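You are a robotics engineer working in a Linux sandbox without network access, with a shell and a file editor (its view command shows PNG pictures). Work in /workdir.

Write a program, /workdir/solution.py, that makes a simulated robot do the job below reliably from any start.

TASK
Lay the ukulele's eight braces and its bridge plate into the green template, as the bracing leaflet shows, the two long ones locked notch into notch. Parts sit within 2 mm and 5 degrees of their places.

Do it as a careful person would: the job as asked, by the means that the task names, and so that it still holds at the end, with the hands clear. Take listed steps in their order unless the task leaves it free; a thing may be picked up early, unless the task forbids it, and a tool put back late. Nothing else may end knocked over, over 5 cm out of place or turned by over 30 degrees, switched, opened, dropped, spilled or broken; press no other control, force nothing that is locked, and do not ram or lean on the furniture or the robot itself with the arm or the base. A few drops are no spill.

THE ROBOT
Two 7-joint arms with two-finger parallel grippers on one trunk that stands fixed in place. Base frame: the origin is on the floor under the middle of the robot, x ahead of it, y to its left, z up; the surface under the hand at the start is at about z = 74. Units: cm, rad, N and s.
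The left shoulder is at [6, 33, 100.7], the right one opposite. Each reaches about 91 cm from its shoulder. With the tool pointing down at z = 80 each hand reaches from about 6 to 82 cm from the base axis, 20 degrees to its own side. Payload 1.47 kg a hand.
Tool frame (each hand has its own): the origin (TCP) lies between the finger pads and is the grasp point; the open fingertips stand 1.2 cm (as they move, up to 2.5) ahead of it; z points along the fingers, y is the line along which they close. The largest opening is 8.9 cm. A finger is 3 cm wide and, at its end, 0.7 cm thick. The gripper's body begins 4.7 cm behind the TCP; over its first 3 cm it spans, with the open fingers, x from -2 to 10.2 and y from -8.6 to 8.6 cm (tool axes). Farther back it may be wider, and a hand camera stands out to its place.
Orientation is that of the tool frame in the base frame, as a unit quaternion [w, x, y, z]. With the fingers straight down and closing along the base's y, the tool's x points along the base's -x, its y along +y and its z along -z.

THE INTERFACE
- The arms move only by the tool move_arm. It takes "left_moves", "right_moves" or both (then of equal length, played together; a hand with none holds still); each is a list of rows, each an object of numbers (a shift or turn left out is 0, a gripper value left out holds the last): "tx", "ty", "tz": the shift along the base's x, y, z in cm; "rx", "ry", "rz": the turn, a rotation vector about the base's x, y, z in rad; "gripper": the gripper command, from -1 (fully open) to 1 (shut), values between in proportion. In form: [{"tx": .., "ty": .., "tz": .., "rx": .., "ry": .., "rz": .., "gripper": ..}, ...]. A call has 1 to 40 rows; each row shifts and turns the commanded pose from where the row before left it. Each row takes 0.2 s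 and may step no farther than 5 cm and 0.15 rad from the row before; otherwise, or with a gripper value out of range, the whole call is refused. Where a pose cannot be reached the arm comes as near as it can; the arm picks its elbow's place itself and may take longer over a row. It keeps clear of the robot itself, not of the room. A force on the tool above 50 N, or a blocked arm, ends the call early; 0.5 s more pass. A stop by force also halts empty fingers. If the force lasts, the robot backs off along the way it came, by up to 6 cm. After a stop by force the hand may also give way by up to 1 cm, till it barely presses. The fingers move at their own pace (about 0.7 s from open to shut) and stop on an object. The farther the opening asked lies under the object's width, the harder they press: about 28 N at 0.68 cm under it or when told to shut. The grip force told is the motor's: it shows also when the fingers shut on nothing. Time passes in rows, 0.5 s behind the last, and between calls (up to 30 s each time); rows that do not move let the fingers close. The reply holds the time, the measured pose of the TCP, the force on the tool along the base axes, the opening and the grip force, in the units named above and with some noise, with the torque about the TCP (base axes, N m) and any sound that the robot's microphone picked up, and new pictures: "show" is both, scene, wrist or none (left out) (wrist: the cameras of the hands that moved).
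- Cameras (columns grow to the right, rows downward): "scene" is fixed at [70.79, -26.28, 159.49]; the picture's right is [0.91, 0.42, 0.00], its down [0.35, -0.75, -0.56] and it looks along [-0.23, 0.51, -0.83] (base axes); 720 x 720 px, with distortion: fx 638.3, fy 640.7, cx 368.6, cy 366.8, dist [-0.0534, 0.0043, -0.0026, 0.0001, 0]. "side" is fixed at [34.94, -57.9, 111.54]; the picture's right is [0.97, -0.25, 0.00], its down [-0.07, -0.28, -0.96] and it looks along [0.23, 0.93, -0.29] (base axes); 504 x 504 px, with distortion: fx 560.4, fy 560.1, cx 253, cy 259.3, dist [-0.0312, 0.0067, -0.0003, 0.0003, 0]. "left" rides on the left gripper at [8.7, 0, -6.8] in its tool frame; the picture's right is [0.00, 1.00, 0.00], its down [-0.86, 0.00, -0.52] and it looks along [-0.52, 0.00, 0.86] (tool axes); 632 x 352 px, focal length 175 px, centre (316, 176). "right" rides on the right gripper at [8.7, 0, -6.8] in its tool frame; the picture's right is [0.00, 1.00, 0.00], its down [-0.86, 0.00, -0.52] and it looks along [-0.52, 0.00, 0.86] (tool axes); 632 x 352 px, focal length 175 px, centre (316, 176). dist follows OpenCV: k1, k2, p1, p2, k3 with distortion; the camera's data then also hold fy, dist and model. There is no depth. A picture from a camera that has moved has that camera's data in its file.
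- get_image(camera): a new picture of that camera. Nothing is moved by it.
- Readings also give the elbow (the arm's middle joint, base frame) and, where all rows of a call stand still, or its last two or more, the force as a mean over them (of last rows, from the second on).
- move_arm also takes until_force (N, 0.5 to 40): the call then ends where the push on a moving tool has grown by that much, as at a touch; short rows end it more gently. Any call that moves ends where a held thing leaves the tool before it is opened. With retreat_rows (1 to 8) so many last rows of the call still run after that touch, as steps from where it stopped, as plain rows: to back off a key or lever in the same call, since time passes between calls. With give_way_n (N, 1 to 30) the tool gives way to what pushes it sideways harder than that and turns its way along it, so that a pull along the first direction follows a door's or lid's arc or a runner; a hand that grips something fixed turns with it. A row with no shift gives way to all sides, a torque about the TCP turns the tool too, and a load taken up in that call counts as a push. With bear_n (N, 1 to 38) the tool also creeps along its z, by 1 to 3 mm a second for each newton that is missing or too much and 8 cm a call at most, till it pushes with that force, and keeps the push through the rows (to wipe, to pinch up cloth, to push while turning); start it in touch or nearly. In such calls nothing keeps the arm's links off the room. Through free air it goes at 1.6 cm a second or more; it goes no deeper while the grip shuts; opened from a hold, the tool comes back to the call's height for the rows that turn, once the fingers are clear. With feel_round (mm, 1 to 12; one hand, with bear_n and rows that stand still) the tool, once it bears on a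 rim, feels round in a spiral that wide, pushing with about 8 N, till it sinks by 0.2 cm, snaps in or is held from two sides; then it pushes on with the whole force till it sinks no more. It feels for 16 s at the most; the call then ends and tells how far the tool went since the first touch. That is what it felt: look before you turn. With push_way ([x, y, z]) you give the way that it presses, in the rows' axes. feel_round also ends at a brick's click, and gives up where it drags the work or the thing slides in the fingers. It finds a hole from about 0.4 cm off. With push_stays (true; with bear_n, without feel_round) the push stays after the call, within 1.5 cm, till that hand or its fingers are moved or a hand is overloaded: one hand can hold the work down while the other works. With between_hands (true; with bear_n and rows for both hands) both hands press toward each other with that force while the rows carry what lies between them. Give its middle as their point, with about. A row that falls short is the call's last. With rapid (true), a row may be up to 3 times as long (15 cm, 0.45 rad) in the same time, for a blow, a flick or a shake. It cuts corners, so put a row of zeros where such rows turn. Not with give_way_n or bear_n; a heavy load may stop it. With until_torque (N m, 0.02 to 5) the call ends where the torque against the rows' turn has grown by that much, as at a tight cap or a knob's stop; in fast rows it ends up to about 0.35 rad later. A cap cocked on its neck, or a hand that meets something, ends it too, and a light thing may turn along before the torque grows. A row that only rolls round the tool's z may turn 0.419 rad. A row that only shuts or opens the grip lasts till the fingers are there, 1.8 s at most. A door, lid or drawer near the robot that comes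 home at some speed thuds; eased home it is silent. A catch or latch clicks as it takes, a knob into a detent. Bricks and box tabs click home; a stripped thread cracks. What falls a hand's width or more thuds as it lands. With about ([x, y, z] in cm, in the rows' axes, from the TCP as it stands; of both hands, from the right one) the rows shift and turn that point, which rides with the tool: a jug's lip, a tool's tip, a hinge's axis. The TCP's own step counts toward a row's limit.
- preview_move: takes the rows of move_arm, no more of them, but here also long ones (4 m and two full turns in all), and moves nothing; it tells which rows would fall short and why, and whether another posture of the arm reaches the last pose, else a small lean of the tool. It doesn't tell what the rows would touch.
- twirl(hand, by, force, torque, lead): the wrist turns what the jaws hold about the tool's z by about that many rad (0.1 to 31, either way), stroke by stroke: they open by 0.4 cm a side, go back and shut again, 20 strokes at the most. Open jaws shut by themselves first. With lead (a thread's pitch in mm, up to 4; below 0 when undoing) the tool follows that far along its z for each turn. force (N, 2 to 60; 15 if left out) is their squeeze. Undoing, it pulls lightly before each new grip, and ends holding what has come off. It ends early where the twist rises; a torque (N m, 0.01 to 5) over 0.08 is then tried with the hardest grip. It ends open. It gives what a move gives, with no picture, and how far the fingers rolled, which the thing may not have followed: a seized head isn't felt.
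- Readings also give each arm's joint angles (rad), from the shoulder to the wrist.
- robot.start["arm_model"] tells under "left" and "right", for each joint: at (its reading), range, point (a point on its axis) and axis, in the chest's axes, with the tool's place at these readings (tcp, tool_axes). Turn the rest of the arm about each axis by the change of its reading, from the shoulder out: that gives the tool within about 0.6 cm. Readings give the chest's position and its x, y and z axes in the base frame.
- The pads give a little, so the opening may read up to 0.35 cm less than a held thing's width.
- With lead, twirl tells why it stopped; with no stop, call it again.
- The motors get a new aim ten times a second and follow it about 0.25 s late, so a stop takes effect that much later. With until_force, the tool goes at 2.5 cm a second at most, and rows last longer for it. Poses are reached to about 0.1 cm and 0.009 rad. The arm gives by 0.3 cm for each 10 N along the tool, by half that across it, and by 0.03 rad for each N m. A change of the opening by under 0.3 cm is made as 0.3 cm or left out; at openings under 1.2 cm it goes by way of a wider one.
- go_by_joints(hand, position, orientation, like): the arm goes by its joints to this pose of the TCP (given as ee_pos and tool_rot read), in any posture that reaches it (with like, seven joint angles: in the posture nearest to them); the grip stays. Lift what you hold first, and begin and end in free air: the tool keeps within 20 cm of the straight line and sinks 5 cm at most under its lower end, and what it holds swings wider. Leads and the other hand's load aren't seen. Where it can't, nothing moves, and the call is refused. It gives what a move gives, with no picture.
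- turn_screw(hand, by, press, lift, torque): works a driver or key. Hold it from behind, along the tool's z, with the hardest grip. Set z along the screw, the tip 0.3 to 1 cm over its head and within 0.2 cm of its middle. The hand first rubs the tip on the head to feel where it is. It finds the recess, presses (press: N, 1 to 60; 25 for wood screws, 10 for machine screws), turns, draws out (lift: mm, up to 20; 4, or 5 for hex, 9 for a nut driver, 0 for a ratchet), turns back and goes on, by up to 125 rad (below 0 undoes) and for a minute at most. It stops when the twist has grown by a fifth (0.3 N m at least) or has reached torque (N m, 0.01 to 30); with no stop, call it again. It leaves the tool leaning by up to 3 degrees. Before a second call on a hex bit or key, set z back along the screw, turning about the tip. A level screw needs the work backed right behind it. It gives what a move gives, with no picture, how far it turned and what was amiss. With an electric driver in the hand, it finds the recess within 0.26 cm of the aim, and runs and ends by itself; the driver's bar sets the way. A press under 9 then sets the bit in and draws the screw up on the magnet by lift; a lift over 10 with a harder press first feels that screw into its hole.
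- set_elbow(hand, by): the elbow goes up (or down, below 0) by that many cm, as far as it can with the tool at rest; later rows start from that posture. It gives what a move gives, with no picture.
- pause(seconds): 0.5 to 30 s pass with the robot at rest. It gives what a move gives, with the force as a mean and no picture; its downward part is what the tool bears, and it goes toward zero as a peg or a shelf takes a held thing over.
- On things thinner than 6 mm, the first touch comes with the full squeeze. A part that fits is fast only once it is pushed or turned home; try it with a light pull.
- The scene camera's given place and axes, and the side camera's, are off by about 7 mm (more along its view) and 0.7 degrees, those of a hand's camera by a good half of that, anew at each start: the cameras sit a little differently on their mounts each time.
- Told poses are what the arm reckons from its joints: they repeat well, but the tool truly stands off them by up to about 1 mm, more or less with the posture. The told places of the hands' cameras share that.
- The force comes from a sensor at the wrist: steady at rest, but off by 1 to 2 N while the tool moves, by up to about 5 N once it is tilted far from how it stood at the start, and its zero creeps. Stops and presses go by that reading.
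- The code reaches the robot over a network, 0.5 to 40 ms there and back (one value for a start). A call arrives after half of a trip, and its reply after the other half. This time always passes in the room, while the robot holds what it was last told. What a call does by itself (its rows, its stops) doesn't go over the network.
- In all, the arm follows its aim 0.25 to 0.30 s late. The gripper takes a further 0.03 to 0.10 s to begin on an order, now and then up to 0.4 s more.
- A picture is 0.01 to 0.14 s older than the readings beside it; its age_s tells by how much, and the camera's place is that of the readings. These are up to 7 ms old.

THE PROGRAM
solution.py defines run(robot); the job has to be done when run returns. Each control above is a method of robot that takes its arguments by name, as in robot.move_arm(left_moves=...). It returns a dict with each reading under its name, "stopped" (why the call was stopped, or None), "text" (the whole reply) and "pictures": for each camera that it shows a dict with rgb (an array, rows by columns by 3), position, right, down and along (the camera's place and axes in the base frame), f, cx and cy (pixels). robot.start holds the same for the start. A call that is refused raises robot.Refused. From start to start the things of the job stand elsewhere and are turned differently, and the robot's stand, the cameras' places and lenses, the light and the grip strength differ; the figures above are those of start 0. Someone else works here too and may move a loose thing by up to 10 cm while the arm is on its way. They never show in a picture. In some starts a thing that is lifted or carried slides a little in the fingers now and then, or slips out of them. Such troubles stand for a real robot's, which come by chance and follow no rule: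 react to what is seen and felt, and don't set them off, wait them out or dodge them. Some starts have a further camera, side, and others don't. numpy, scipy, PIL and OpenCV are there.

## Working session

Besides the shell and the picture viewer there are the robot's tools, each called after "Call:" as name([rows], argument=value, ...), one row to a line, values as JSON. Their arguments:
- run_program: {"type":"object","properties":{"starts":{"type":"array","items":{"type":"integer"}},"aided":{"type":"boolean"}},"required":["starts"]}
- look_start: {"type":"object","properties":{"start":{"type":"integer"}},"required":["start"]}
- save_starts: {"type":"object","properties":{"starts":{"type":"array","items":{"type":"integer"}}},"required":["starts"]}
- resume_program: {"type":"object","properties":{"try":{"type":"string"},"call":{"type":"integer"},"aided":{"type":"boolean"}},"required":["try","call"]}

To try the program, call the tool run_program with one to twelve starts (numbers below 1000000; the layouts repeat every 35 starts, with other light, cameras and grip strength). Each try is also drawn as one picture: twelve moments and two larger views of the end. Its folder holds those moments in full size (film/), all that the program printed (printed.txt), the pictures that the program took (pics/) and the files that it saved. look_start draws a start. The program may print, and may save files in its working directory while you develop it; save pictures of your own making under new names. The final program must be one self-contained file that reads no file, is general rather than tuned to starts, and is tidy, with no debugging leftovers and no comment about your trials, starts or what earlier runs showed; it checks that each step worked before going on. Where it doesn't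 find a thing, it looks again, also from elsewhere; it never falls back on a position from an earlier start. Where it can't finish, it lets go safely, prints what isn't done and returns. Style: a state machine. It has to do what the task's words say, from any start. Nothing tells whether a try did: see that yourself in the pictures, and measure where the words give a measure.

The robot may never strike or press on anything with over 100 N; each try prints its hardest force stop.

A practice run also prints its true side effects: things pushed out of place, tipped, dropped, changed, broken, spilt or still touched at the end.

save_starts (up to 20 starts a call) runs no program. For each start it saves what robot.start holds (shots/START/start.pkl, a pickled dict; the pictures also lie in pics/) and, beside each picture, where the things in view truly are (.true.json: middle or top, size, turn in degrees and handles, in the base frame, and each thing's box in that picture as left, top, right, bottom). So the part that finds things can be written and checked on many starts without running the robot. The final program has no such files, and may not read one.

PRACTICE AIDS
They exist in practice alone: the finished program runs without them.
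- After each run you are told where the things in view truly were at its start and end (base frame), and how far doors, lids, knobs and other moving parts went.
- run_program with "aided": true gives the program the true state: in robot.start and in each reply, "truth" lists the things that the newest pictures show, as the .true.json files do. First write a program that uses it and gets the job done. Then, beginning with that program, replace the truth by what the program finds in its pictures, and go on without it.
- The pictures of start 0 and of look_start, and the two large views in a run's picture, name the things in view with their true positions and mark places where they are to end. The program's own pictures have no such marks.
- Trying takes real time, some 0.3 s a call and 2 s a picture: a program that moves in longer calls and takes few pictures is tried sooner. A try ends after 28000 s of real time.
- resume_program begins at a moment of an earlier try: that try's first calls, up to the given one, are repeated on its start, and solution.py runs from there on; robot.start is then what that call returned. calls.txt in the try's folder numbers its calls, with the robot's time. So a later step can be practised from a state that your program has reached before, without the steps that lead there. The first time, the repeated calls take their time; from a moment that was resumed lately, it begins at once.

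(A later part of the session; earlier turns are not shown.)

Call:
run_program(starts=[6,10,13,15,16,20,21,23,24,100,32,34], aided=true)

```text
start 6: the program ran to its end; ended at 748 s after 360 calls; force stops 0; side effects: none; picture: runs/044_start6/film.png
truly, at the start (base frame, cm): lower cross brace middle [77.2, 54.0, 74.7], turned 4.0 degrees; upper cross brace middle [53.7, 53.6, 74.7], turned 0.0 degrees; transverse bar middle [60.8, 49.9, 74.8], turned 1.0 degrees; neck brace middle [56.3, 45.4, 74.4], turned -11.0 degrees; long tone bar middle [45.6, -14.5, 74.6], turned -11.0 degrees; short tone bar middle [87.7, -7.5, 74.6], turned -96.0 degrees; finger brace middle [41.7, 7.7, 74.5], turned 103.0 degrees; finger brace middle [49.3, -1.9, 74.5], turned -66.0 degrees; bridge plate middle [65.5, -8.4, 75.0], turned -26.0 degrees; white plug middle [52.0, -18.4, 74.5], turned 90.0 degrees; white plug middle [52.0, -22.6, 74.5], turned 90.0 degrees; plate rest middle [65.5, -8.4, 74.4], turned -116.0 degrees; white lead middle [62.0, -20.5, 74.2]
truly, at the end (base frame, cm): lower cross brace middle [63.4, 24.2, 76.6], turned -45.0 degrees; upper cross brace middle [60.6, 24.2, 76.6], turned -135.0 degrees; transverse bar middle [62.1, 36.7, 76.6], turned 0.0 degrees; neck brace middle [62.1, 39.4, 76.2], turned 0.0 degrees; long tone bar middle [61.7, 14.7, 76.5], turned -14.0 degrees; short tone bar middle [61.5, 11.3, 76.4], turned -14.0 degrees; finger brace middle [69.5, 21.8, 76.4], turned -135.0 degrees; finger brace middle [54.6, 21.8, 76.4], turned -45.0 degrees; bridge plate middle [62.1, 19.9, 76.1], turned -90.0 degrees; yellow lead middle [51.0, -41.0, 74.2]; yellow plug middle [48.9, -32.0, 74.5], turned 0.0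 degrees; yellow plug middle [53.1, -32.0, 74.5], turned 0.0 degrees; white plug middle [52.0, -22.6, 74.5], turned 90.0 degrees; white plug middle [52.0, -18.4, 74.5], turned 90.0 degrees; bracing leaflet middle [87.2, 23.3, 87.3], turned -87.0 degrees; white lead middle [62.0, -20.5, 74.2]

start 10: the program ran to its end; ended at 513 s after 257 calls; force stops 0; side effects: none; picture: runs/044_start10/film.png
truly, at the start (base frame, cm): lower cross brace middle [59.9, 59.1, 74.7], turned -6.0 degrees; upper cross brace middle [63.2, 54.8, 74.7], turned 5.0 degrees; transverse bar middle [59.5, 50.7, 74.8], turned -1.0 degrees; neck brace middle [56.6, 46.5, 74.4], turned -5.0 degrees; long tone bar middle [45.8, 2.5, 74.6], turned 14.0 degrees; short tone bar middle [46.0, 23.4, 74.6], turned -84.0 degrees; finger brace middle [65.7, 2.5, 74.5], turned 29.0 degrees; finger brace middle [74.9, 4.1, 74.5], turned -173.0 degrees; bridge plate middle [68.5, -7.8, 75.0], turned 2.0 degrees; white plug middle [52.0, -18.4, 74.5], turned 90.0 degrees; white plug middle [52.0, -22.6, 74.5], turned 90.0 degrees; plate rest middle [68.5, -7.8, 74.4], turned -88.0 degrees; white lead middle [62.0, -20.5, 74.2]; yellow plug middle [48.9, -32.0, 74.5], turned 0.0 degrees; yellow plug middle [53.1, -32.0, 74.5], turned 0.0 degrees
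truly, at the end (base frame, cm): lower cross brace middle [63.4, 24.2, 76.6], turned -45.0 degrees; upper cross brace middle [60.6, 24.2, 76.6], turned -135.0 degrees; transverse bar middle [62.1, 36.7, 76.6], turned 0.0 degrees; neck brace middle [62.1, 39.4, 76.2], turned 0.0 degrees; long tone bar middle [61.7, 14.7, 76.5], turned 166.0 degrees; short tone bar middle [61.5, 11.3, 76.4], turned -14.0 degrees; finger brace middle [69.4, 21.9, 76.4], turned -135.0 degrees; finger brace middle [54.6, 21.9, 76.4], turned -45.0 degrees; bridge plate middle [62.1, 19.9, 76.1], turned -90.0 degrees; yellow lead middle [51.0, -41.0, 74.2]; yellow plug middle [48.9, -32.0, 74.5], turned 0.0 degrees; yellow plug middle [53.1, -32.0, 74.5], turned 0.0 degrees; white plug middle [52.0, -22.6, 74.5], turned 90.0 degrees; white plug middle [52.0, -18.4, 74.5], turned 90.0 degrees; bracing leaflet middle [88.3, 27.7, 87.3], turned -90.0 degrees; white lead middle [62.0, -20.5, 74.2]

start 13: the program ran to its end; ended at 833 s after 402 calls; force stops 0; side effects: none; picture: runs/044_start13/film.png
truly, at the start (base frame, cm): lower cross brace middle [59.5, 66.3, 74.7], turned 179.0 degrees; upper cross brace middle [67.0, 60.2, 74.7], turned 11.0 degrees; transverse bar middle [61.2, 55.1, 74.8], turned 2.0 degrees; neck brace middle [63.3, 50.1, 74.4], turned -2.0 degrees; long tone bar middle [58.3, 5.6, 74.6], turned 23.0 degrees; short tone bar middle [48.1, -2.9, 74.6], turned -172.0 degrees; finger brace middle [64.3, -2.9, 74.5], turned 126.0 degrees; finger brace middle [37.5, 25.3, 74.5], turned -44.0 degrees; bridge plate middle [69.7, -2.0, 75.0], turned 10.0 degrees; white plug middle [52.0, -13.4, 74.5], turned 90.0 degrees; white plug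 middle [52.0, -17.6, 74.5], turned 90.0 degrees; yellow plug middle [48.9, -26.9, 74.5], turned 0.0 degrees; white lead middle [62.0, -15.4, 74.2]; yellow plug middle [53.1, -26.9, 74.5], turned 0.0 degrees
truly, at the end (base frame, cm): lower cross brace middle [63.4, 29.3, 76.6], turned -45.0 degrees; upper cross brace middle [60.5, 29.2, 76.6], turned -135.0 degrees; transverse bar middle [62.0, 41.7, 76.6], turned 0.0 degrees; neck brace middle [62.0, 44.4, 76.2], turned 0.0 degrees; long tone bar middle [61.7, 19.7, 76.5], turned 166.0 degrees; short tone bar middle [61.5, 16.3, 76.4], turned -14.0 degrees; finger brace middle [54.6, 26.9, 76.4], turned 135.0 degrees; finger brace middle [69.4, 26.9, 76.4], turned 45.0 degrees; bridge plate middle [61.9, 24.9, 76.1], turned -90.0 degrees; yellow lead middle [51.1, -36.0, 74.2]; yellow plug middle [48.9, -26.9, 74.5], turned 0.0 degrees; yellow plug middle [53.1, -26.9, 74.5], turned 0.0 degrees; bracing leaflet middle [85.6, 29.2, 87.3], turned -90.0 degrees; white plug middle [52.0, -17.6, 74.5], turned 90.0 degrees; white plug middle [52.0, -13.4, 74.5], turned 90.0 degrees; white lead middle [62.0, -15.4, 74.2]

start 15: the program ran to its end; ended at 556 s after 289 calls; force stops 0; side effects: none; picture: runs/044_start15/film.png
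truly, at the start (base frame, cm): lower cross brace middle [66.3, 58.8, 74.7], turned 11.0 degrees; upper cross brace middle [59.6, 54.1, 74.7], turned 3.0 degrees; transverse bar middle [58.0, 50.5, 74.8], turned -4.0 degrees; neck brace middle [67.5, 45.5, 74.4], turned 13.0 degrees; long tone bar middle [37.8, 4.5, 74.6], turned 104.0 degrees; short tone bar middle [44.7, 4.9, 74.6], turned 116.0 degrees; finger brace middle [72.1, 0.4, 74.5], turned -64.0 degrees; finger brace middle [77.5, -7.9, 74.5], turned -45.0 degrees; bridge plate middle [63.6, -2.2, 75.0], turned 28.0 degrees; white plug middle [52.0, -18.4, 74.5], turned 90.0 degrees; plate rest middle [63.6, -2.2, 74.4], turned -62.0 degrees; white plug middle [52.0, -22.6, 74.5], turned 90.0 degrees; white lead middle [62.0, -20.5, 74.2]; yellow plug middle [48.9, -32.0, 74.5], turned 0.0 degrees; yellow plug middle [53.1, -32.0, 74.5], turned 0.0 degrees
truly, at the end (base frame, cm): lower cross brace middle [63.4, 24.2, 76.6], turned -45.0 degrees; upper cross brace middle [60.5, 24.2, 76.6], turned -135.0 degrees; transverse bar middle [62.1, 36.7, 76.6], turned 0.0 degrees; neck brace middle [62.1, 39.4, 76.2], turned 0.0 degrees; long tone bar middle [61.7, 14.7, 76.5], turned 166.0 degrees; short tone bar middle [61.5, 11.3, 76.4], turned 166.0 degrees; finger brace middle [69.4, 21.8, 76.4], turned 44.0 degrees; finger brace middle [54.6, 21.9, 76.4], turned -46.0 degrees; bridge plate middle [61.9, 19.9, 76.1], turned -90.0 degrees; yellow lead middle [51.0, -41.0, 74.2]; yellow plug middle [48.9, -32.0, 74.5], turned 0.0 degrees; yellow plug middle [53.1, -32.0, 74.5], turned 0.0 degrees; white plug middle [52.0, -22.6, 74.5], turned 90.0 degrees; white plug middle [52.0, -18.4, 74.5], turned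 90.0 degrees; bracing leaflet middle [86.7, 24.4, 87.3], turned -90.0 degrees; white lead middle [62.0, -20.5, 74.2]
Not done: could not confirm that all parts lie in their slots. Not laid:

start 16: the program ran to its end; ended at 576 s after 293 calls; force stops 0; side effects: none; picture: runs/044_start16/film.png
truly, at the start (base frame, cm): lower cross brace middle [54.7, 60.5, 74.7], turned -3.0 degrees; upper cross brace middle [60.4, 54.7, 74.7], turned -2.0 degrees; transverse bar middle [57.4, 49.1, 74.8], turned -2.0 degrees; neck brace middle [72.9, 47.1, 74.4], turned -145.0 degrees; long tone bar middle [66.5, 4.2, 74.6], turned 174.0 degrees; short tone bar middle [56.9, -3.8, 74.6], turned -96.0 degrees; finger brace middle [40.3, 5.5, 74.5], turned -5.0 degrees; finger brace middle [47.1, -0.8, 74.5], turned -41.0 degrees; bridge plate middle [69.2, -6.0, 75.0], turned 10.0 degrees; white plug middle [52.0, -18.4, 74.5], turned 90.0 degrees; plate rest middle [69.2, -6.0, 74.4], turned -80.0 degrees; white plug middle [52.0, -22.6, 74.5], turned 90.0 degrees; white lead middle [62.0, -20.4, 74.2]; yellow plug middle [48.9, -31.9, 74.5], turned 0.0 degrees; yellow plug middle [53.1, -31.9, 74.5], turned 0.0 degrees
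truly, at the end (base frame, cm): lower cross brace middle [63.4, 24.2, 76.6], turned -45.0 degrees; upper cross brace middle [60.6, 24.2, 76.6], turned -135.0 degrees; transverse bar middle [62.0, 36.8, 76.6], turned 0.0 degrees; neck brace middle [62.0, 39.4, 76.2], turned 180.0 degrees; long tone bar middle [61.6, 14.7, 76.5], turned 166.0 degrees; short tone bar middle [61.5, 11.4, 76.4], turned -14.0 degrees; finger brace middle [69.4, 21.9, 76.4], turned 45.0 degrees; finger brace middle [54.6, 21.9, 76.4], turned -45.0 degrees; bridge plate middle [62.0, 19.9, 76.1], turned -90.0 degrees; yellow lead middle [51.1, -41.0, 74.2]; yellow plug middle [48.9, -31.9, 74.5], turned 0.0 degrees; yellow plug middle [53.1, -31.9, 74.5], turned 0.0 degrees; white plug middle [52.0, -22.6, 74.5], turned 90.0 degrees; white plug middle [52.0, -18.4, 74.5], turned 90.0 degrees; bracing leaflet middle [88.4, 24.5, 87.3], turned -90.0 degrees; white lead middle [62.0, -20.4, 74.2]

start 20: the program ran to its end; ended at 879 s after 437 calls; force stops 0; side effects: none; picture: runs/044_start20/film.png
truly, at the start (base frame, cm): lower cross brace middle [58.9, 58.2, 74.7], turned -4.0 degrees; upper cross brace middle [60.0, 54.3, 74.7], turned -3.0 degrees; transverse bar middle [58.3, 51.3, 74.8], turned 0.0 degrees; neck brace middle [54.6, 45.4, 74.4], turned -12.0 degrees; long tone bar middle [45.3, 24.2, 74.6], turned 106.0 degrees; short tone bar middle [82.9, -4.6, 74.6], turned -155.0 degrees; finger brace middle [55.5, -7.7, 74.5], turned -122.0 degrees; finger brace middle [64.9, 3.0, 74.5], turned 9.0 degrees; bridge plate middle [64.8, -8.0, 75.0], turned 34.0 degrees; plate rest middle [64.8, -8.0, 74.4], turned -56.0 degrees; white plug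 middle [52.0, -18.4, 74.5], turned 90.0 degrees; white plug middle [52.0, -22.6, 74.5], turned 90.0 degrees; white lead middle [62.0, -20.5, 74.2]; yellow plug middle [53.1, -32.0, 74.5], turned 0.0 degrees; yellow plug middle [48.9, -32.0, 74.5], turned 0.0 degrees
truly, at the end (base frame, cm): lower cross brace middle [63.4, 24.3, 76.6], turned -45.0 degrees; upper cross brace middle [60.6, 24.2, 76.6], turned -135.0 degrees; transverse bar middle [62.1, 36.7, 76.6], turned 0.0 degrees; neck brace middle [62.1, 39.4, 76.2], turned 0.0 degrees; long tone bar middle [61.7, 14.7, 76.5], turned 166.0 degrees; short tone bar middle [61.5, 11.3, 76.4], turned -14.0 degrees; finger brace middle [69.4, 21.8, 76.4], turned 45.0 degrees; finger brace middle [54.6, 21.9, 76.4], turned 135.0 degrees; bridge plate middle [62.1, 19.9, 76.1], turned -90.0 degrees; yellow lead middle [51.0, -41.0, 74.2]; yellow plug middle [48.9, -32.0, 74.5], turned 0.0 degrees; yellow plug middle [53.1, -32.0, 74.5], turned 0.0 degrees; white plug middle [52.0, -22.6, 74.5], turned 90.0 degrees; white plug middle [52.0, -18.4, 74.5], turned 90.0 degrees; bracing leaflet middle [86.8, 22.9, 87.3], turned -90.0 degrees; white lead middle [62.0, -20.5, 74.2]

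start 21: the program ran to its end; ended at 629 s after 325 calls; force stops 0; side effects: none; picture: runs/044_start21/film.png
truly, at the start (base frame, cm): lower cross brace middle [60.9, 65.0, 74.7], turned -10.0 degrees; upper cross brace middle [56.5, 59.5, 74.7], turned -2.0 degrees; transverse bar middle [60.0, 55.2, 74.8], turned 1.0 degrees; neck brace middle [54.3, 50.3, 74.4], turned -4.0 degrees; long tone bar middle [45.7, -2.2, 74.6], turned -14.0 degrees; short tone bar middle [43.7, 10.9, 74.6], turned 38.0 degrees; finger brace middle [69.4, 7.0, 74.5], turned -10.0 degrees; finger brace middle [54.9, 0.2, 74.5], turned 102.0 degrees; bridge plate middle [73.7, -1.1, 75.0], turned 37.0 degrees; white plug middle [52.0, -13.4, 74.5], turned 90.0 degrees; white plug middle [52.0, -17.6, 74.5], turned 90.0 degrees; yellow plug middle [48.9, -26.9, 74.5], turned 0.0 degrees; white lead middle [62.0, -15.4, 74.2]; yellow plug middle [53.1, -26.9, 74.5], turned 0.0 degrees
truly, at the end (base frame, cm): lower cross brace middle [63.4, 29.3, 76.6], turned -45.0 degrees; upper cross brace middle [60.5, 29.2, 76.6], turned -135.0 degrees; transverse bar middle [62.0, 41.8, 76.6], turned 0.0 degrees; neck brace middle [62.1, 44.4, 76.2], turned 0.0 degrees; long tone bar middle [61.7, 19.7, 76.5], turned -14.0 degrees; short tone bar middle [61.5, 16.4, 76.4], turned 166.0 degrees; finger brace middle [54.6, 26.9, 76.4], turned -45.0 degrees; finger brace middle [69.4, 26.9, 76.4], turned -135.0 degrees; bridge plate middle [62.1, 24.9, 76.1], turned -90.0 degrees; yellow lead middle [51.1, -36.0, 74.2]; yellow plug middle [48.9, -26.9, 74.5], turned 0.0 degrees; yellow plug middle [53.1, -26.9, 74.5], turned 0.0 degrees; bracing leaflet middle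 [86.7, 29.4, 87.3], turned -93.0 degrees; white plug middle [52.0, -17.6, 74.5], turned 90.0 degrees; white plug middle [52.0, -13.4, 74.5], turned 90.0 degrees; white lead middle [62.0, -15.4, 74.2]

start 23: the program ran to its end; ended at 522 s after 273 calls; force stops 0; side effects: none; picture: runs/044_start23/film.png
truly, at the start (base frame, cm): lower cross brace middle [60.3, 60.9, 74.7], turned -2.0 degrees; upper cross brace middle [60.7, 55.4, 74.7], turned -2.0 degrees; transverse bar middle [56.9, 49.9, 74.8], turned 1.0 degrees; neck brace middle [52.2, 46.4, 74.4], turned 2.0 degrees; long tone bar middle [52.4, -3.4, 74.6], turned -84.0 degrees; short tone bar middle [58.7, -5.6, 74.6], turned 124.0 degrees; finger brace middle [59.5, 3.4, 74.5], turned -32.0 degrees; finger brace middle [55.0, -14.7, 74.5], turned -157.0 degrees; bridge plate middle [70.2, -2.1, 75.0], turned -8.0 degrees; white plug middle [52.0, -18.4, 74.5], turned 90.0 degrees; white plug middle [52.0, -22.6, 74.5], turned 90.0 degrees; plate rest middle [70.2, -2.1, 74.4], turned -98.0 degrees; white lead middle [62.0, -20.5, 74.2]; yellow plug middle [48.9, -32.0, 74.5], turned 0.0 degrees; yellow plug middle [53.1, -32.0, 74.5], turned 0.0 degrees
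truly, at the end (base frame, cm): lower cross brace middle [63.4, 24.2, 76.6], turned -45.0 degrees; upper cross brace middle [60.6, 24.2, 76.6], turned -135.0 degrees; transverse bar middle [62.1, 36.7, 76.6], turned 0.0 degrees; neck brace middle [62.1, 39.4, 76.2], turned 0.0 degrees; long tone bar middle [61.7, 14.7, 76.5], turned -14.0 degrees; short tone bar middle [61.5, 11.3, 76.4], turned 166.0 degrees; finger brace middle [69.4, 21.8, 76.4], turned 45.0 degrees; finger brace middle [54.6, 21.9, 76.4], turned -45.0 degrees; bridge plate middle [62.1, 19.9, 76.1], turned -90.0 degrees; yellow lead middle [51.0, -41.0, 74.2]; yellow plug middle [48.9, -32.0, 74.5], turned 0.0 degrees; yellow plug middle [53.1, -32.0, 74.5], turned 0.0 degrees; white plug middle [52.0, -22.6, 74.5], turned 90.0 degrees; bracing leaflet middle [87.1, 33.7, 87.3], turned -87.0 degrees; white plug middle [52.0, -18.4, 74.5], turned 90.0 degrees; white lead middle [62.0, -20.5, 74.2]

start 24: the program ran to its end; ended at 467 s after 246 calls; force stops 0; side effects: none; picture: runs/044_start24/film.png
truly, at the start (base frame, cm): lower cross brace middle [46.6, 59.3, 74.7], turned -6.0 degrees; upper cross brace middle [56.8, 53.7, 74.7], turned 3.0 degrees; transverse bar middle [67.2, 50.4, 74.8], turned 1.0 degrees; neck brace middle [67.3, 46.0, 74.4], turned 4.0 degrees; long tone bar middle [39.7, 4.8, 74.6], turned -91.0 degrees; short tone bar middle [44.8, 5.3, 74.6], turned -72.0 degrees; finger brace middle [66.8, -9.7, 74.5], turned -123.0 degrees; finger brace middle [56.3, 0.0, 74.5], turned 26.0 degrees; bridge plate middle [66.0, -0.5, 75.0], turned 24.0 degrees; white plug middle [52.0, -18.4, 74.5], turned 90.0 degrees; plate rest middle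 [66.0, -0.5, 74.4], turned -66.0 degrees; white plug middle [52.0, -22.6, 74.5], turned 90.0 degrees; white lead middle [62.0, -20.4, 74.2]; yellow plug middle [48.9, -31.9, 74.5], turned 0.0 degrees; yellow plug middle [53.1, -31.9, 74.5], turned 0.0 degrees
truly, at the end (base frame, cm): lower cross brace middle [63.4, 24.3, 76.6], turned -45.0 degrees; upper cross brace middle [60.5, 24.2, 76.6], turned -135.0 degrees; transverse bar middle [62.0, 36.7, 76.6], turned 0.0 degrees; neck brace middle [62.1, 39.4, 76.2], turned 0.0 degrees; long tone bar middle [61.7, 14.7, 76.5], turned -14.0 degrees; short tone bar middle [61.5, 11.3, 76.4], turned -14.0 degrees; finger brace middle [54.6, 21.9, 76.4], turned -45.0 degrees; finger brace middle [69.5, 21.9, 76.4], turned -135.0 degrees; bridge plate middle [62.0, 19.9, 76.1], turned -90.0 degrees; yellow lead middle [51.1, -41.0, 74.2]; yellow plug middle [48.9, -31.9, 74.5], turned 0.0 degrees; yellow plug middle [53.1, -31.9, 74.5], turned 0.0 degrees; white plug middle [52.0, -22.6, 74.5], turned 90.0 degrees; white plug middle [52.0, -18.4, 74.5], turned 90.0 degrees; bracing leaflet middle [85.8, 23.1, 87.3], turned -90.0 degrees; white lead middle [62.0, -20.4, 74.2]

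start 100: the program ran to its end; ended at 523 s after 266 calls; force stops 0; side effects: none; picture: runs/044_start100/film.png
truly, at the start (base frame, cm): lower cross brace middle [60.8, 64.7, 74.7], turned -10.0 degrees; upper cross brace middle [73.1, 60.4, 74.7], turned 0.0 degrees; transverse bar middle [55.8, 57.5, 74.8], turned -2.0 degrees; neck brace middle [67.6, 50.5, 74.4], turned -14.0 degrees; long tone bar middle [76.9, 18.3, 74.6], turned -90.0 degrees; short tone bar middle [58.4, 4.6, 74.6], turned -61.0 degrees; finger brace middle [51.2, 2.9, 74.5], turned 18.0 degrees; finger brace middle [62.8, -8.2, 74.5], turned 16.0 degrees; bridge plate middle [73.5, 1.5, 75.0], turned -29.0 degrees; white plug middle [52.0, -13.4, 74.5], turned 90.0 degrees; white plug middle [52.0, -17.6, 74.5], turned 90.0 degrees; white lead middle [62.0, -15.4, 74.2]; yellow plug middle [48.9, -26.9, 74.5], turned 0.0 degrees; plate rest middle [73.5, 1.5, 74.4], turned -119.0 degrees; yellow plug middle [53.1, -26.9, 74.5], turned 0.0 degrees
truly, at the end (base frame, cm): lower cross brace middle [63.4, 29.3, 76.6], turned -45.0 degrees; upper cross brace middle [60.5, 29.3, 76.6], turned -135.0 degrees; transverse bar middle [62.0, 41.8, 76.6], turned 0.0 degrees; neck brace middle [62.1, 44.5, 76.2], turned 0.0 degrees; long tone bar middle [61.7, 19.7, 76.5], turned -14.0 degrees; short tone bar middle [61.5, 16.3, 76.4], turned -14.0 degrees; finger brace middle [69.4, 26.8, 76.4], turned -135.0 degrees; finger brace middle [54.6, 26.9, 76.4], turned 134.0 degrees; bridge plate middle [61.9, 24.9, 76.1], turned -90.0 degrees; yellow lead middle [51.1, -36.0, 74.2]; yellow plug middle [48.9, -26.9, 74.5], turned 0.0 degrees; yellow plug middle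 [53.1, -26.9, 74.5], turned 0.0 degrees; white plug middle [52.0, -17.6, 74.5], turned 90.0 degrees; bracing leaflet middle [88.4, 29.5, 87.3], turned -90.0 degrees; white plug middle [52.0, -13.4, 74.5], turned 90.0 degrees; white lead middle [62.0, -15.4, 74.2]

start 32: the program ran to its end; ended at 492 s after 254 calls; force stops 0; side effects: none; picture: runs/044_start32/film.png
truly, at the start (base frame, cm): lower cross brace middle [60.6, 63.7, 74.7], turned 8.0 degrees; upper cross brace middle [64.9, 59.7, 74.7], turned 2.0 degrees; transverse bar middle [50.9, 52.4, 74.8], turned -23.0 degrees; neck brace middle [47.0, 22.4, 74.4], turned -88.0 degrees; long tone bar middle [49.4, -4.4, 74.6], turned -7.0 degrees; short tone bar middle [52.5, 7.4, 74.6], turned 24.0 degrees; finger brace middle [61.9, -2.1, 74.5], turned 1.0 degrees; finger brace middle [53.3, 1.3, 74.5], turned -81.0 degrees; bridge plate middle [71.4, 0.6, 75.0], turned -5.0 degrees; white plug middle [52.0, -13.4, 74.5], turned 90.0 degrees; white plug middle [52.0, -17.6, 74.5], turned 90.0 degrees; yellow plug middle [48.9, -26.9, 74.5], turned 0.0 degrees; white lead middle [62.0, -15.4, 74.2]; yellow plug middle [53.1, -26.9, 74.5], turned 0.0 degrees
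truly, at the end (base frame, cm): lower cross brace middle [63.4, 29.2, 76.6], turned -45.0 degrees; upper cross brace middle [60.6, 29.2, 76.6], turned -135.0 degrees; transverse bar middle [62.0, 41.8, 76.6], turned 0.0 degrees; neck brace middle [62.0, 44.5, 76.2], turned 0.0 degrees; long tone bar middle [61.7, 19.7, 76.5], turned -14.0 degrees; short tone bar middle [61.5, 16.3, 76.4], turned 166.0 degrees; finger brace middle [54.6, 26.9, 76.4], turned -45.0 degrees; finger brace middle [69.4, 26.9, 76.4], turned 45.0 degrees; bridge plate middle [62.1, 24.9, 76.1], turned -90.0 degrees; yellow lead middle [51.1, -36.0, 74.2]; yellow plug middle [48.9, -26.9, 74.5], turned 0.0 degrees; yellow plug middle [53.1, -26.9, 74.5], turned 0.0 degrees; white plug middle [52.0, -17.6, 74.5], turned 90.0 degrees; bracing leaflet middle [87.4, 29.3, 87.3], turned -91.0 degrees; white plug middle [52.0, -13.4, 74.5], turned 90.0 degrees; white lead middle [62.0, -15.4, 74.2]

start 34: the program ran to its end; ended at 492 s after 262 calls; force stops 0; side effects: none; picture: runs/044_start34/film.png
truly, at the start (base frame, cm): lower cross brace middle [47.6, 58.1, 74.7], turned -179.0 degrees; upper cross brace middle [55.8, 54.2, 74.7], turned -2.0 degrees; transverse bar middle [60.5, 50.3, 74.8], turned -178.0 degrees; neck brace middle [60.1, 46.4, 74.4], turned 8.0 degrees; long tone bar middle [53.2, 2.6, 74.6], turned -11.0 degrees; short tone bar middle [69.7, 3.6, 74.6], turned -13.0 degrees; finger brace middle [70.3, -14.3, 74.5], turned -32.0 degrees; finger brace middle [39.7, -2.9, 74.5], turned 158.0 degrees; bridge plate middle [63.1, -7.3, 75.0], turned 8.0 degrees; white plug middle [52.0, -18.4, 74.5], turned 90.0 degrees; white plug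 middle [52.0, -22.6, 74.5], turned 90.0 degrees; plate rest middle [63.1, -7.3, 74.4], turned -82.0 degrees; white lead middle [62.0, -20.4, 74.2]; yellow plug middle [48.9, -31.9, 74.5], turned 0.0 degrees
truly, at the end (base frame, cm): lower cross brace middle [63.4, 24.2, 76.6], turned -45.0 degrees; upper cross brace middle [60.5, 24.2, 76.6], turned -135.0 degrees; transverse bar middle [62.0, 36.8, 76.6], turned -180.0 degrees; neck brace middle [62.0, 39.4, 76.2], turned 0.0 degrees; long tone bar middle [61.7, 14.7, 76.5], turned -14.0 degrees; short tone bar middle [61.5, 11.4, 76.4], turned -14.0 degrees; finger brace middle [54.6, 21.9, 76.4], turned -45.0 degrees; finger brace middle [69.4, 21.8, 76.4], turned -135.0 degrees; bridge plate middle [61.9, 19.9, 76.1], turned -90.0 degrees; yellow lead middle [51.1, -41.0, 74.2]; yellow plug middle [48.9, -31.9, 74.5], turned 0.0 degrees; yellow plug middle [53.1, -31.9, 74.5], turned 0.0 degrees; white plug middle [52.0, -22.6, 74.5], turned 90.0 degrees; white plug middle [52.0, -18.4, 74.5], turned 90.0 degrees; bracing leaflet middle [88.1, 22.1, 87.3], turned -90.0 degrees; white lead middle [62.0, -20.4, 74.2]
```

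```bash
cd /workdir; python3 w/sum.py 044 14
```

```text
== 044_start6 ALL SEATED
ok ok 
> 89 drag neck brace N8.8 n6.9 n7.0 n7.3 DRAG [-5.9  1.1  0. ] [-5.6  1.1 -0. ] [ 2.9  -1.16  7.27]
ok ok SEEN bridge p 0.3 0.2 -0.0 yaw0 tilt 0;  <set_> ok ok 
> 191 drag short tone down [-0.15 -0.04 -0.2 ] N8.2 n8.2 n0.1 DRAG [ -6.2 -12.6   0. ] [-1.8 -3.7 -0.9] [ 0.81 -0.32  0.1 ]
off [0.4 0.6] 0.03 
> 203 examine short tone POSTURES 0.48 0.88 0.21 0.66 PROP 0.15 0.90 TRUE [89.4, -9.3, 74.3] -79.0 90 FOUND  lying [89.5 -9.4 74.3] 101 0 0.88 
off [0.3 0.6] 0.98 SEEN short to -0.2 -0.5 -0.0 yaw-1 tilt 90; 
> 210 drag short tone down [-0.05 -0.02 -0.36]  <miss> 
> 214 examine short tone POSTURES 0.30 0.88 0.21 0.73 PROP 0.11 0.88 TRUE [89.6, -9.3, 74.3] -79.0 90 FOUND  lying [89.7 -9.4 74.3] 101 0 0.88 
SEEN short to 0.0 -0.1 -0.0 yaw0 tilt 90; 
> 218 drag short tone down [-0.07 -0.05 -0.24] N8.0 n6.6 n6.5 n6.8 DRAG [-11.8   1.9   0. ] [-5.6  0.9 -0.1] [ 3.67 -1.19  6.75]
SEEN short to -0.0 -0.1 -0.0 yaw0 tilt 90; 
> 231 drag short tone down [-0.03  0.07 -0.24] N7.8 n6.9 n6.8 DRAG [-9.8 -1.9  0. ] [-3.8 -0.8 -0. ] [3.51 0.59 6.79]
SEEN short to -0.1 -0.0 -0.0 yaw0 tilt 90; 
...5 more
== 044_start10 ALL SEATED
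ok ok ok ok SEEN bridge p 0.3 -0.1 -0.1 yaw0 tilt 0;  <set_> ok ok ok ok 
> 221 push finger bra PUSH [-13.9  -1.6   0. ] 0.8 [-14.8  -1.9  -0. ] [ 0.4  0.4 -0.4]
ok iiiiiiiii
== 044_start13 ALL SEATED
<set_> aside [0.   0.03 0.26] ok A..R -0.22 0.01 0.44 F2,-7,7 | W-0.18 R -0.22 0.23 0.44 F1,-3,4 | W-0.18 R -0.20 0.41 0.44 F0,-1,5 | W+0.54 R -0.26 -0.16 0.44 F2,-7,6 | W+0.18 R -0.28 -0.35 0.44 F2,-10,6 | 
> 97 withdraw upper cros  <set_> PRESS -0.59
> 109 examine lower cros TRUE [64.4, 30.2, 76.6] -47.0 90 F FOUND stray lying [64.2 30.1 76.5] -48 2 0.89 
SEEN lower cr 0.1 0.2 0.1 yaw1 tilt 90;  <set_> 
> 125 examine lower cros POSTURES 0.55 0.93 0.38 0.51 TRUE [42.1, 44.0, 74.3] -78.0 90 F FOUND  lying [41.9 44.  74.2] -78 0 0.94 
SEEN lower cr -0.1 0.1 0.1 yaw0 tilt 90; 
> 137 hand_over lower cros MET True 0.7 [ 0.02 -0.1   0.84]  <set_> 
> 152 examine lower cros POSTURES 0.84 0.43 0.51 0.38 PROP 0.14 0.92 TRUE [38.6, 1.9, 74.7] -180.0 0 F F 
ok off [0.3 0.5] 1.0 A..R 0.11 0.21 0.54 F-1,-3,2 | W-0.18 ok 
> 210 drag neck brace N9.8 n9.7 n10.0 DRAG [2.1 2.2 0. ] [ 2.2  2.1 -0.1] [-2.66 -3.4  10.  ]
ok off [0. 0.] 0.0 
> 239 examine transverse POSTURES 0.65 0.31 0.40 0.37 TRUE [60.0, 61.1, 74.8] -1.0 0 F 
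ok  <set_> ok ok ok SEEN finger b -0.0 -0.3 0.1 yaw1 tilt 0;  <set_> ok SEEN finger b -0.0 -0.3 0.1 yaw1 tilt 0; ok iiiiiiiii
== 044_start15 ALL SEATED
ok A..R 0.06 0.15 0.53 F-1,-3,3 | W-0.18 ok off [-0.6  0.2] 1.0 ok ok ok ok ok  <set_> ok  <set_> ok iiINSPECT short 1.0 [ 0.32 -0.2  -0.18] -0.3 0.59
iiiiiiINSPECT finge 1.0 [0.37 0.   0.04] -0.9 1.0
iiiiINSPECT trans 0.92 [-0.04 -0.06  0.31] -0.2 0.59
iiiiiINSPECT short 1.0 [ 0.3  -0.23 -0.24] -0.3 0.43
iiiiINSPECT upper 0.9 [ 0.12  0.11 -0.39] 0.3 0.61
iINSPECT finge 1.0 [0.34 0.01 0.02] -0.8 1.0
iiiiINSPECT trans 0.93 [-0.04 -0.04  0.3 ] -0.1 0.58
iiiiiINSPECT short 1.0 [ 0.32 -0.16 -0.15] -0.3 0.5
iiiiINSPECT upper 0.91 [ 0.14  0.09 -0.44] 0.2 0.63
iINSPECT finge 1.0 [ 0.34  0.04 -0.01] -0.7 1.0
iiiiINSPECT trans 0.9 [-0.08 -0.06  0.35] -0.2 0.58
iiiiiINSPECT short 1.0 [ 0.31 -0.21 -0.21] -0.4 0.47
iiiiINSPECT upper 0.9 [ 0.12  0.11 -0.41] 0.3 0.63
iINSPECT finge 1.0 [ 0.33 -0.01  0.05] -0.9 0.97
...1 more
== 044_start16 ALL SEATED
<set_> REFUSED set_aside go_by_joints it found no way there; nothing moved
ok ok ok ok SEEN bridge p 0.5 0.0 -0.0 yaw-0 tilt 0;  <set_> off [ 0.5 -0.1] 0.83 ok off [0.3 0.1] 0.47 
> 182 examine long tone  POSTURES 0.91 0.47 0.61 0.50 PROP 0.14 0.79 TRUE [66.5, 4.2, 74.6] 174.0 0 F 
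> 194 drag long tone  N9.3 n9.2 n9.0 n8.4 DRAG [ 5.4 -2.6  0. ] [ 5.5 -2.8  0. ] [-2.76  1.35  8.39]
ok ok ok off [-0.5 -0.3] 1.0 ok iiiiiiiii
== 044_start20 ALL SEATED
ok A..R 0.12 0.12 0.77 F-0,-4,4 | W-0.18 R 0.12 0.25 0.74 F-1,0,2 | W-0.18 R 0.07 0.22 0.62 F-0,1,3 | W+0.54 R -0.03 -0.13 0.58 F1,-6,4 | W+0.18 R -0.05 -0.32 0.59 F0,-9,4 | 
> 76 withdraw upper cros  <set_> STOP 80 set_aside row 10 (left hand): the held thing left the tool
 <drop> 
> 82 examine upper cros POSTURES 0.41 0.90 0.34 0.28 PROP 0.01 0.90 TRUE [43.2, 17.9, 74.3] -74.0 90 FOUND  lying [43.3 17.9 74.5] -74 0 0.91 
PRESS -0.35
> 92 examine lower cros TRUE [63.7, 24.5, 76.6] -44.0 71 FOUND  lying [43.3 17.9 74.5] -74 0 0.91 FOUND stray lying [63.8 24.3 76.7] -45 14 0.95 
SEEN lower cr -0.2 0.0 -0.1 yaw1 tilt 71;  <set_> 
> 108 examine lower cros POSTURES 0.44 0.89 0.34 0.30 PROP -0.10 0.89 TRUE [35.9, 12.3, 74.3] -45.0 90 FOUND  lying [43.3 17.9 74.5] -74 0 0.91 FOUND  lying [36.1 12.  74.5] -45 0 0.89 
SEEN lower cr -0.2 -0.1 -0.2 yaw-0 tilt 90; 
> 124 hand_over lower cros MET True 0.72 [-0.4   1.52  0.21]  <set_> 
> 143 examine lower cros POSTURES 0.92 0.33 0.42 0.38 PROP 0.02 0.91 TRUE [41.7, -3.2, 74.7] 0.0 0 FOUND  lying [43.3 17.9 74.5] -74 0 0.91 F 
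SEEN lower cr 19.7 -7.4 0.2 yaw-16 tilt 0; 
> 155 hand_over lower cros MET True 0.68 [-0.28  0.13  0.48]  <set_> 
> 172 examine lower cros POSTURES 0.92 0.31 0.32 0.37 PROP 0.05 0.76 TRUE [41.7, -3.2, 74.7] 0.0 0 F F 
...3 more
== 044_start21 ALL SEATED
SEEN lower cr -0.3 0.0 -0.1 yaw-0 tilt 0;  <set_> ok ok 
> 108 drag neck brace N9.1 n6.8 n7.0 DRAG [-3.3  2.2  0. ] [-3.1  2.2 -0. ] [ 2.91 -1.9   6.95]
ok ok down [ 0.06 -0.03 -0.28]  <set_> ok ok 
> 206 search None 
> 227 examine short tone TRUE [43.7, 10.9, 74.6] 38.0 0 
> 234 search None 
> 248 examine short tone POSTURES 1.00 0.60 0.51 0.76 PROP 0.02 1.00 TRUE [43.7, 10.9, 74.6] 38.0 0 F 
ok ok ok iiiiiiiii
== 044_start23 ALL SEATED
<set_> ok ok ok ok SEEN bridge p 0.3 0.2 -0.0 yaw-1 tilt 0; down [-0.07  0.02 -0.34]  <set_> ok ok ok  <set_> ok ok iiiiiiiii
== 044_start24 ALL SEATED
ok ok ok ok ok ok ok ok  <set_> ok iiiiiiiii
== 044_start32 ALL SEATED
ok ok 
> 82 drag neck brace N9.0 n6.5 n6.7 DRAG [-3.5  1.9  0. ] [-3.2  1.8 -0.1] [ 3.   -2.46  6.67]
ok ok off [0.1 0. ] 0.57 SEEN bridge p -0.3 0.1 -0.1 yaw0 tilt 0;  <set_> ok ok ok ok ok iiiiiiiii
== 044_start34 ALL SEATED
ok ok ok ok off [-0.  0.] 0.67 ok ok  <set_> ok ok  <set_> ok iiiiiiiii
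== 044_start100 ALL SEATED
ok SEEN upper cr 0.3 0.2 -0.1 yaw1 tilt 0; A..R -0.31 0.18 0.50 F-1,-3,3 | W-0.18 ok ok ok SEEN bridge p 0.4 0.0 -0.0 yaw0 tilt 0; down [ 0.03 -0.14 -0.2 ]  <set_> ok 
> 156 push long tone  PUSH [-0. -8.  0.] 0.8 [ 0.1 -8.7 -0.1] [-0.2  0.2 -0.2]
 <set_> ok ok ok ok iiiiiiiii
```

```bash
cd /workdir; head -c 2500 runs/044_start13/dev.txt; echo; echo ======; head -c 2000 runs/044_start20/dev.txt; echo; echo =====; head -c 3000 runs/044_start15/dev.txt
```

```text
notch 1.05 0.01 0.9
off [-0.1 -0.2] 0.84 SEEN lower cr -0.1 -0.1 0.1 yaw1 tilt 0; down [ 0.07 -0.09 -0.01] 
> 38 set_aside lower cros aside [0.   0.03 0.26] off [ 0.1 -0.1] 0.99 SEEN lower cr -0.1 0.0 0.1 yaw1 tilt 0; down [ 0.07 -0.04  0.01] A -0.61 0.18 0.31 F-0,-1,1 | B -0.58 0.06 0.19 F1,0,0 | R -0.50 0.05 0.14 F-1,-1,4 | D 0.19 0.08 0.11 F-1,-0,1 | R 0.23 0.13 -0.08 F-0,-1,7 | PRESS -0.04
notch 0.0 0.84 0.87
off [-0.1  0.1] 1.0 SEEN upper cr 0.1 0.1 0.1 yaw1 tilt 0; down [0.01 0.02 0.02] A -0.66 -0.16 2.18 F1,0,1 | B -0.67 0.49 2.03 F1,-0,-0 | R -0.65 0.28 1.91 F1,-1,-0 | D 0.04 0.27 1.89 F-0,-1,-0 | R -0.13 0.23 1.24 F1,-4,4 | R -0.06 0.32 0.69 F0,-0,2 | W-0.18 R -0.03 0.34 0.71 F-0,1,3 | W-0.18 R -0.06 0.36 0.67 F1,1,3 | W+0.54 R -0.16 0.01 0.46 F1,-5,2 | R -0.20 0.01 0.44 F1,-5,3 | R -0.22 0.01 0.44 F2,-7,7 | W-0.18 R -0.22 0.23 0.44 F1,-3,4 | W-0.18 R -0.20 0.41 0.44 F0,-1,5 | W+0.54 R -0.26 -0.16 0.44 F2,-7,6 | W+0.18 R -0.28 -0.35 0.44 F2,-10,6 | 
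> 97 withdraw upper cros 
> 98 set_aside upper cros aside [-0.01 -0.03  0.08] PRESS -0.59

> 109 examine lower cros TRUE [64.4, 30.2, 76.6] -47.0 90 FOUND   [41.7 19.9 74.6] -105 0 1.0 FOUND stray lying [64.2 30.1 76.5] -48 2 0.89 
SEEN lower cr 0.1 0.2 0.1 yaw1 tilt 90; down [ 0.03  0.06 -0.05] 
> 120 set_aside lower cros aside [0.08 0.09 0.03] 
> 125 examine lower cros POSTURES 0.55 0.93 0.38 0.51 TRUE [42.1, 44.0, 74.3] -78.0 90 FOUND   [41.7 19.9 74.6] -105 0 1.0 FOUND  lying [41.9 44.  74.2] -78 0 0.94 
off [0.2 0.1] 0.89 SEEN lower cr -0.1 0.1 0.1 yaw0 tilt 90; down [ 0.01 -0.    0.04] 
> 137 hand_over lower cros down [-0.09 -0.   -0.01] MET True 0.7 [ 0.02 -0.1   0.84] time: 330.6
left_ee_pos: [41.02, 1.86, 81.49]
left_tool_rot: [0.383, 0.924, 0.0, 0.002]
left_ft_force: [0.4, -1.0, -0.5]
left_mean force: [0.53, -0.83

> 147 set_aside lower cros aside [-0.06  0.05  0.15] 
> 152 examine lower cros POSTURES 0.84 0.43 0.51 0.38 PROP 0.14 0.92 TRUE [38.6, 1.9, 74.7] -180.0 0 FOUND   [41.7 19.9 74.6] -105 0 1.0 FOUND   [38.6  1.7 74.6] -180 0 1.0 
notch 0.8 -0.03 0.63
off [ 0.2 -0.2] 0.98 SEEN lower cr -0.2 -0.0 0.1 yaw1 tilt 0; down [-0.07  0.01  0.04] A -0.58 0.20 0.28 F1,-1,1 | B -0.66 0.07 0.21 F0,1,1 | R -0.62 0.08 0.13 F1,-1,5 | D 0.18 0.10 0.08 F-0,0,1 | R 0.18 0.14 -0.11 F-1,-2,7 | PRESS -0.06
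off [0.3 0.5] 1.0 SEEN upper cr -0.2 0.1 0.1 yaw1 tilt 0; down [ 0.02  0.02 -0.01] A -0.56 -0.17 2.07 F1,0,1 | B -0.47 0.42 1.88 F1,-0,0 | R -0.48 0.22 1.80 F1,-1,1 | D 0.20 0.21 1.84 F-1,-1,-0 | R 0.11 
======
notch 0.02 -0.89 0.86
notch -0.75 0.13 0.87
off [-0.1  0.1] 0.99 SEEN lower cr -0.1 0.1 -0.2 yaw0 tilt 0; down [-0.02 -0.    0.04] A -0.51 0.19 0.68 F0,0,1 | B -0.61 -0.07 0.36 F1,2,1 | R -0.54 -0.04 0.25 F-2,1,4 | D 0.04 -0.04 0.16 F-0,2,0 | R 0.10 -0.00 0.04 F-1,-1,7 | PRESS -0.02
off [0.1 0.1] 1.0 SEEN upper cr -0.1 0.1 -0.2 yaw1 tilt 0; down [-0.01 -0.07  0.06] A -0.56 -0.19 2.02 F-0,-0,1 | B -0.57 0.33 1.83 F-0,-1,1 | R -0.63 0.17 1.81 F-0,-2,-0 | D 0.16 0.15 1.77 F-1,-1,0 | R 0.09 0.13 0.88 F-2,-3,2 | R 0.12 0.12 0.77 F-0,-4,4 | W-0.18 R 0.12 0.25 0.74 F-1,0,2 | W-0.18 R 0.07 0.22 0.62 F-0,1,3 | W+0.54 R -0.03 -0.13 0.58 F1,-6,4 | W+0.18 R -0.05 -0.32 0.59 F0,-9,4 | 
> 76 withdraw upper cros 
> 77 set_aside upper cros STOP 80 set_aside stopped in row 10 (left hand): the held thing left the tool; the commanded pose is now the measured one

> 80 dropped upper cros 
> 82 examine upper cros POSTURES 0.41 0.90 0.34 0.28 PROP 0.01 0.90 TRUE [43.2, 17.9, 74.3] -74.0 90 FOUND  lying [43.3 17.9 74.5] -74 0 0.91 
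PRESS -0.35

> 92 examine lower cros TRUE [63.7, 24.5, 76.6] -44.0 71 FOUND  lying [43.3 17.9 74.5] -74 0 0.91 FOUND stray lying [63.8 24.3 76.7] -45 14 0.95 
SEEN lower cr -0.2 0.0 -0.1 yaw1 tilt 71; down [-0.02  0.08  0.07] 
> 103 set_aside lower cros aside [-0.06  0.12  0.14] 
> 108 examine lower cros POSTURES 0.44 0.89 0.34 0.30 PROP -0.10 0.89 TRUE [35.9, 12.3, 74.3] -45.0 90 FOUND  lying [43.3 17.9 74.5] -74 0 0.91 FOUND  lying [36.1 12.  74.5] -45 0 0.89 
off [-0.1  0.2] 0.89 SEEN lower cr -0.2 -0.1 -0.2 yaw-0 tilt 90; down [ 0.11  0.14 -0.02] 
> 124 hand_over lower cros down [0.   0.05 0.02] MET True 0.72 [-0.4   1.52  0.21] time: 281.8
left_ee_pos: [41.11, 1.15, 81.48]
left_tool_rot: [0.383, 0.924, 0.0, 0.0]
left_ft_force: [-1.0, 2.1, 0.4]
left_mean force: [-0.4, 1.52, 0.

> 138 set_aside lower cros aside [ 0.05  0.02 -0.  ] 
> 143 examine lower cros POSTURES 0.92 0.33 0.42 0.38 PROP 0.02 0.91 TRUE [41.7, -3.2, 74.7] 0.0 0 FOUND  lying [43.3 17.9 74.5]
=====
notch 0.0 0.78 0.86
notch 0.75 -0.03 0.88
off [-0.2 -0. ] 0.96 SEEN lower cr 0.1 0.1 -0.1 yaw2 tilt 0; down [-0.   -0.04  0.01] A -0.57 0.15 0.36 F0,-0,1 | B -0.64 -0.04 0.29 F1,2,1 | R -0.54 0.02 0.14 F-1,0,5 | D -0.17 0.04 0.05 F-0,1,1 | R -0.18 0.08 -0.05 F-1,-1,7 | PRESS -0.05
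off [-0.3  0.1] 1.0 SEEN upper cr -0.0 0.1 -0.1 yaw1 tilt 0; down [-0.03  0.03  0.02] A -0.42 -0.16 2.07 F-0,0,1 | B -0.38 0.39 1.87 F0,-1,1 | R -0.46 0.23 1.79 F-0,-0,0 | D 0.15 0.17 1.89 F-1,-0,0 | R 0.07 0.20 1.00 F-1,-0,3 | R 0.06 0.15 0.53 F-1,-3,3 | W-0.18 R 0.05 0.25 0.43 F-3,-0,2 | R 0.07 0.21 -0.05 F-1,-1,2 | R 0.07 0.20 -0.05 F1,-3,7 | PRESS -0.02
off [-0.6  0.2] 1.0 SEEN neck bra 0.0 0.2 -0.0 yaw1 tilt 0; down [0.01 0.11 0.  ] A -0.62 -0.23 0.58 F-0,0,1 | B -0.62 0.20 0.53 F0,-1,1 | R -0.57 0.08 0.22 F-1,-2,3 | D -0.30 0.10 0.28 F-1,-0,0 | R -0.29 0.10 0.04 F-3,-1,6 | PRESS -0.04
off [-0.   0.1] 1.0 SEEN transver 0.1 -0.1 -0.0 yaw2 tilt 0; down [-0.02  0.04 -0.  ] A -0.69 -0.10 0.67 F-0,0,1 | B -0.67 0.25 0.57 F0,-1,1 | R -0.56 0.18 0.34 F-1,-3,4 | D -0.23 0.12 0.32 F-0,-1,1 | R -0.23 0.06 -0.03 F-4,-2,7 | PRESS -0.01
off [ 0.  -0.1] 0.78 SEEN bridge p 0.1 0.0 -0.0 yaw1 tilt 0; down [ 0.1  -0.06 -0.02] A 0.05 -0.59 0.41 F-0,-0,1 | PRESS 0.01
off [-0.2 -0. ] 1.0 SEEN long ton 0.0 -0.1 -0.1 yaw1 tilt 0; down [ 0.02 -0.05 -0.05] A -0.63 -0.09 0.48 F-0,-0,1 | B -0.65 0.09 0.34 F0,-2,1 | R -0.57 0.04 0.10 F-0,-1,3 | D 0.30 0.08 0.15 F-0,-2,1 | R 0.32 0.05 -0.10 F-4,-2,7 | PRESS -0.03
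off [-0.1  0.1] 1.0 SEEN short to -0.0 -0.1 -0.0 yaw1 tilt 0; down [-0.04  0.02 -0.05] A -0.62 -0.08 0.57 F-0,0,1 | B -0.64 0.13 0.43 F0,-1,1 | R -0.58 0.06 0.16 F-1,-1,4 | D 0.30 0.10 0.19 F-0,-1,1 | R 0.35 0.08 -0.05 F-3,-1,6 | PRESS -0.03
off [-0.2  0.1] 0.98 SEEN finger b 0.0 -0.0 -0.0 yaw1 tilt 0; down [0.05 0.04 0.05] 
> 200 set_aside finger bra aside [ 0.03 -0.05  0.01] off [-0.1  0.3] 1.0 SEEN finger b 0.1 -0.2 -0.0 yaw2 tilt 0; down [-0.04  0.05  0.01] A -0.54 -0.18 0.43 F0,1,2 | B -0.60 -0.04 0.27 F0,0,1 | R -0.59 -0.05 0.21 F-0,1,4 | D -0.17 -0.09 0.15 F-1,1,1 | R -0.17 -0.03 -0.04 F1,-1,7 | PRESS -0.05
off [-0.2  0.1] 1.0 SEEN finger b 0.2 0.0 -0.0 yaw1 tilt 0; down [-0.14 -0.07  0.03] 
> 237 set_aside finger bra aside [-0.08 -0.01  0.02] off [0.  0.3] 1.0 SEEN finger b 0.0 -0.2 -0.0 yaw1 tilt 0; down [ 0.07  0.01 -0.09] A -0.66 -0.23 0.48 F0,-0,1 | B -0.65 -0.02 0.29 F0,-1,1 | R -0.60 -0.05 0.23 F1,-1,5 | D 0.16 -0.08 0.17 F-1,1,2 | R 0.18 -0.05 -0.04 F-2,-1,7 | PRESS -0.02
INSPECT finge 0.81 [0.13 0.04 0.11] -0.2 0.61
INSPECT finge 1.0 [ 0.06  0.22 -0.2 ] -0.5 0.61
INSPECT short 1.0 [ 0.32 -0.2  -0.18] -0.3 0.59
INSPECT long  0.96 [ 0.27 -0.18 -0.18] -0.3 0.81
INSPECT bridg 0.95 [ 0.19 -0.17 -0.1 ] 0.0 0.97
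INSPECT trans 1.0 [ 0.06  0.04 -0.01] -0.0 0.69
INSPECT neck  0.98 [-0.01  0.01 -0.  ] -0.1 0.95
INSPECT upper 0.82 [ 0.08  0.09 -0.08] 0.2 0.61
INSPECT lower 1.0 [ 0.07 -0.02  0.29] 0.0 0.64
INSPECT finge 1.0 [0.37 0.   0.04] -0.9 1.0
INSPECT finge 1.0 [ 0.14  0.15 -
```

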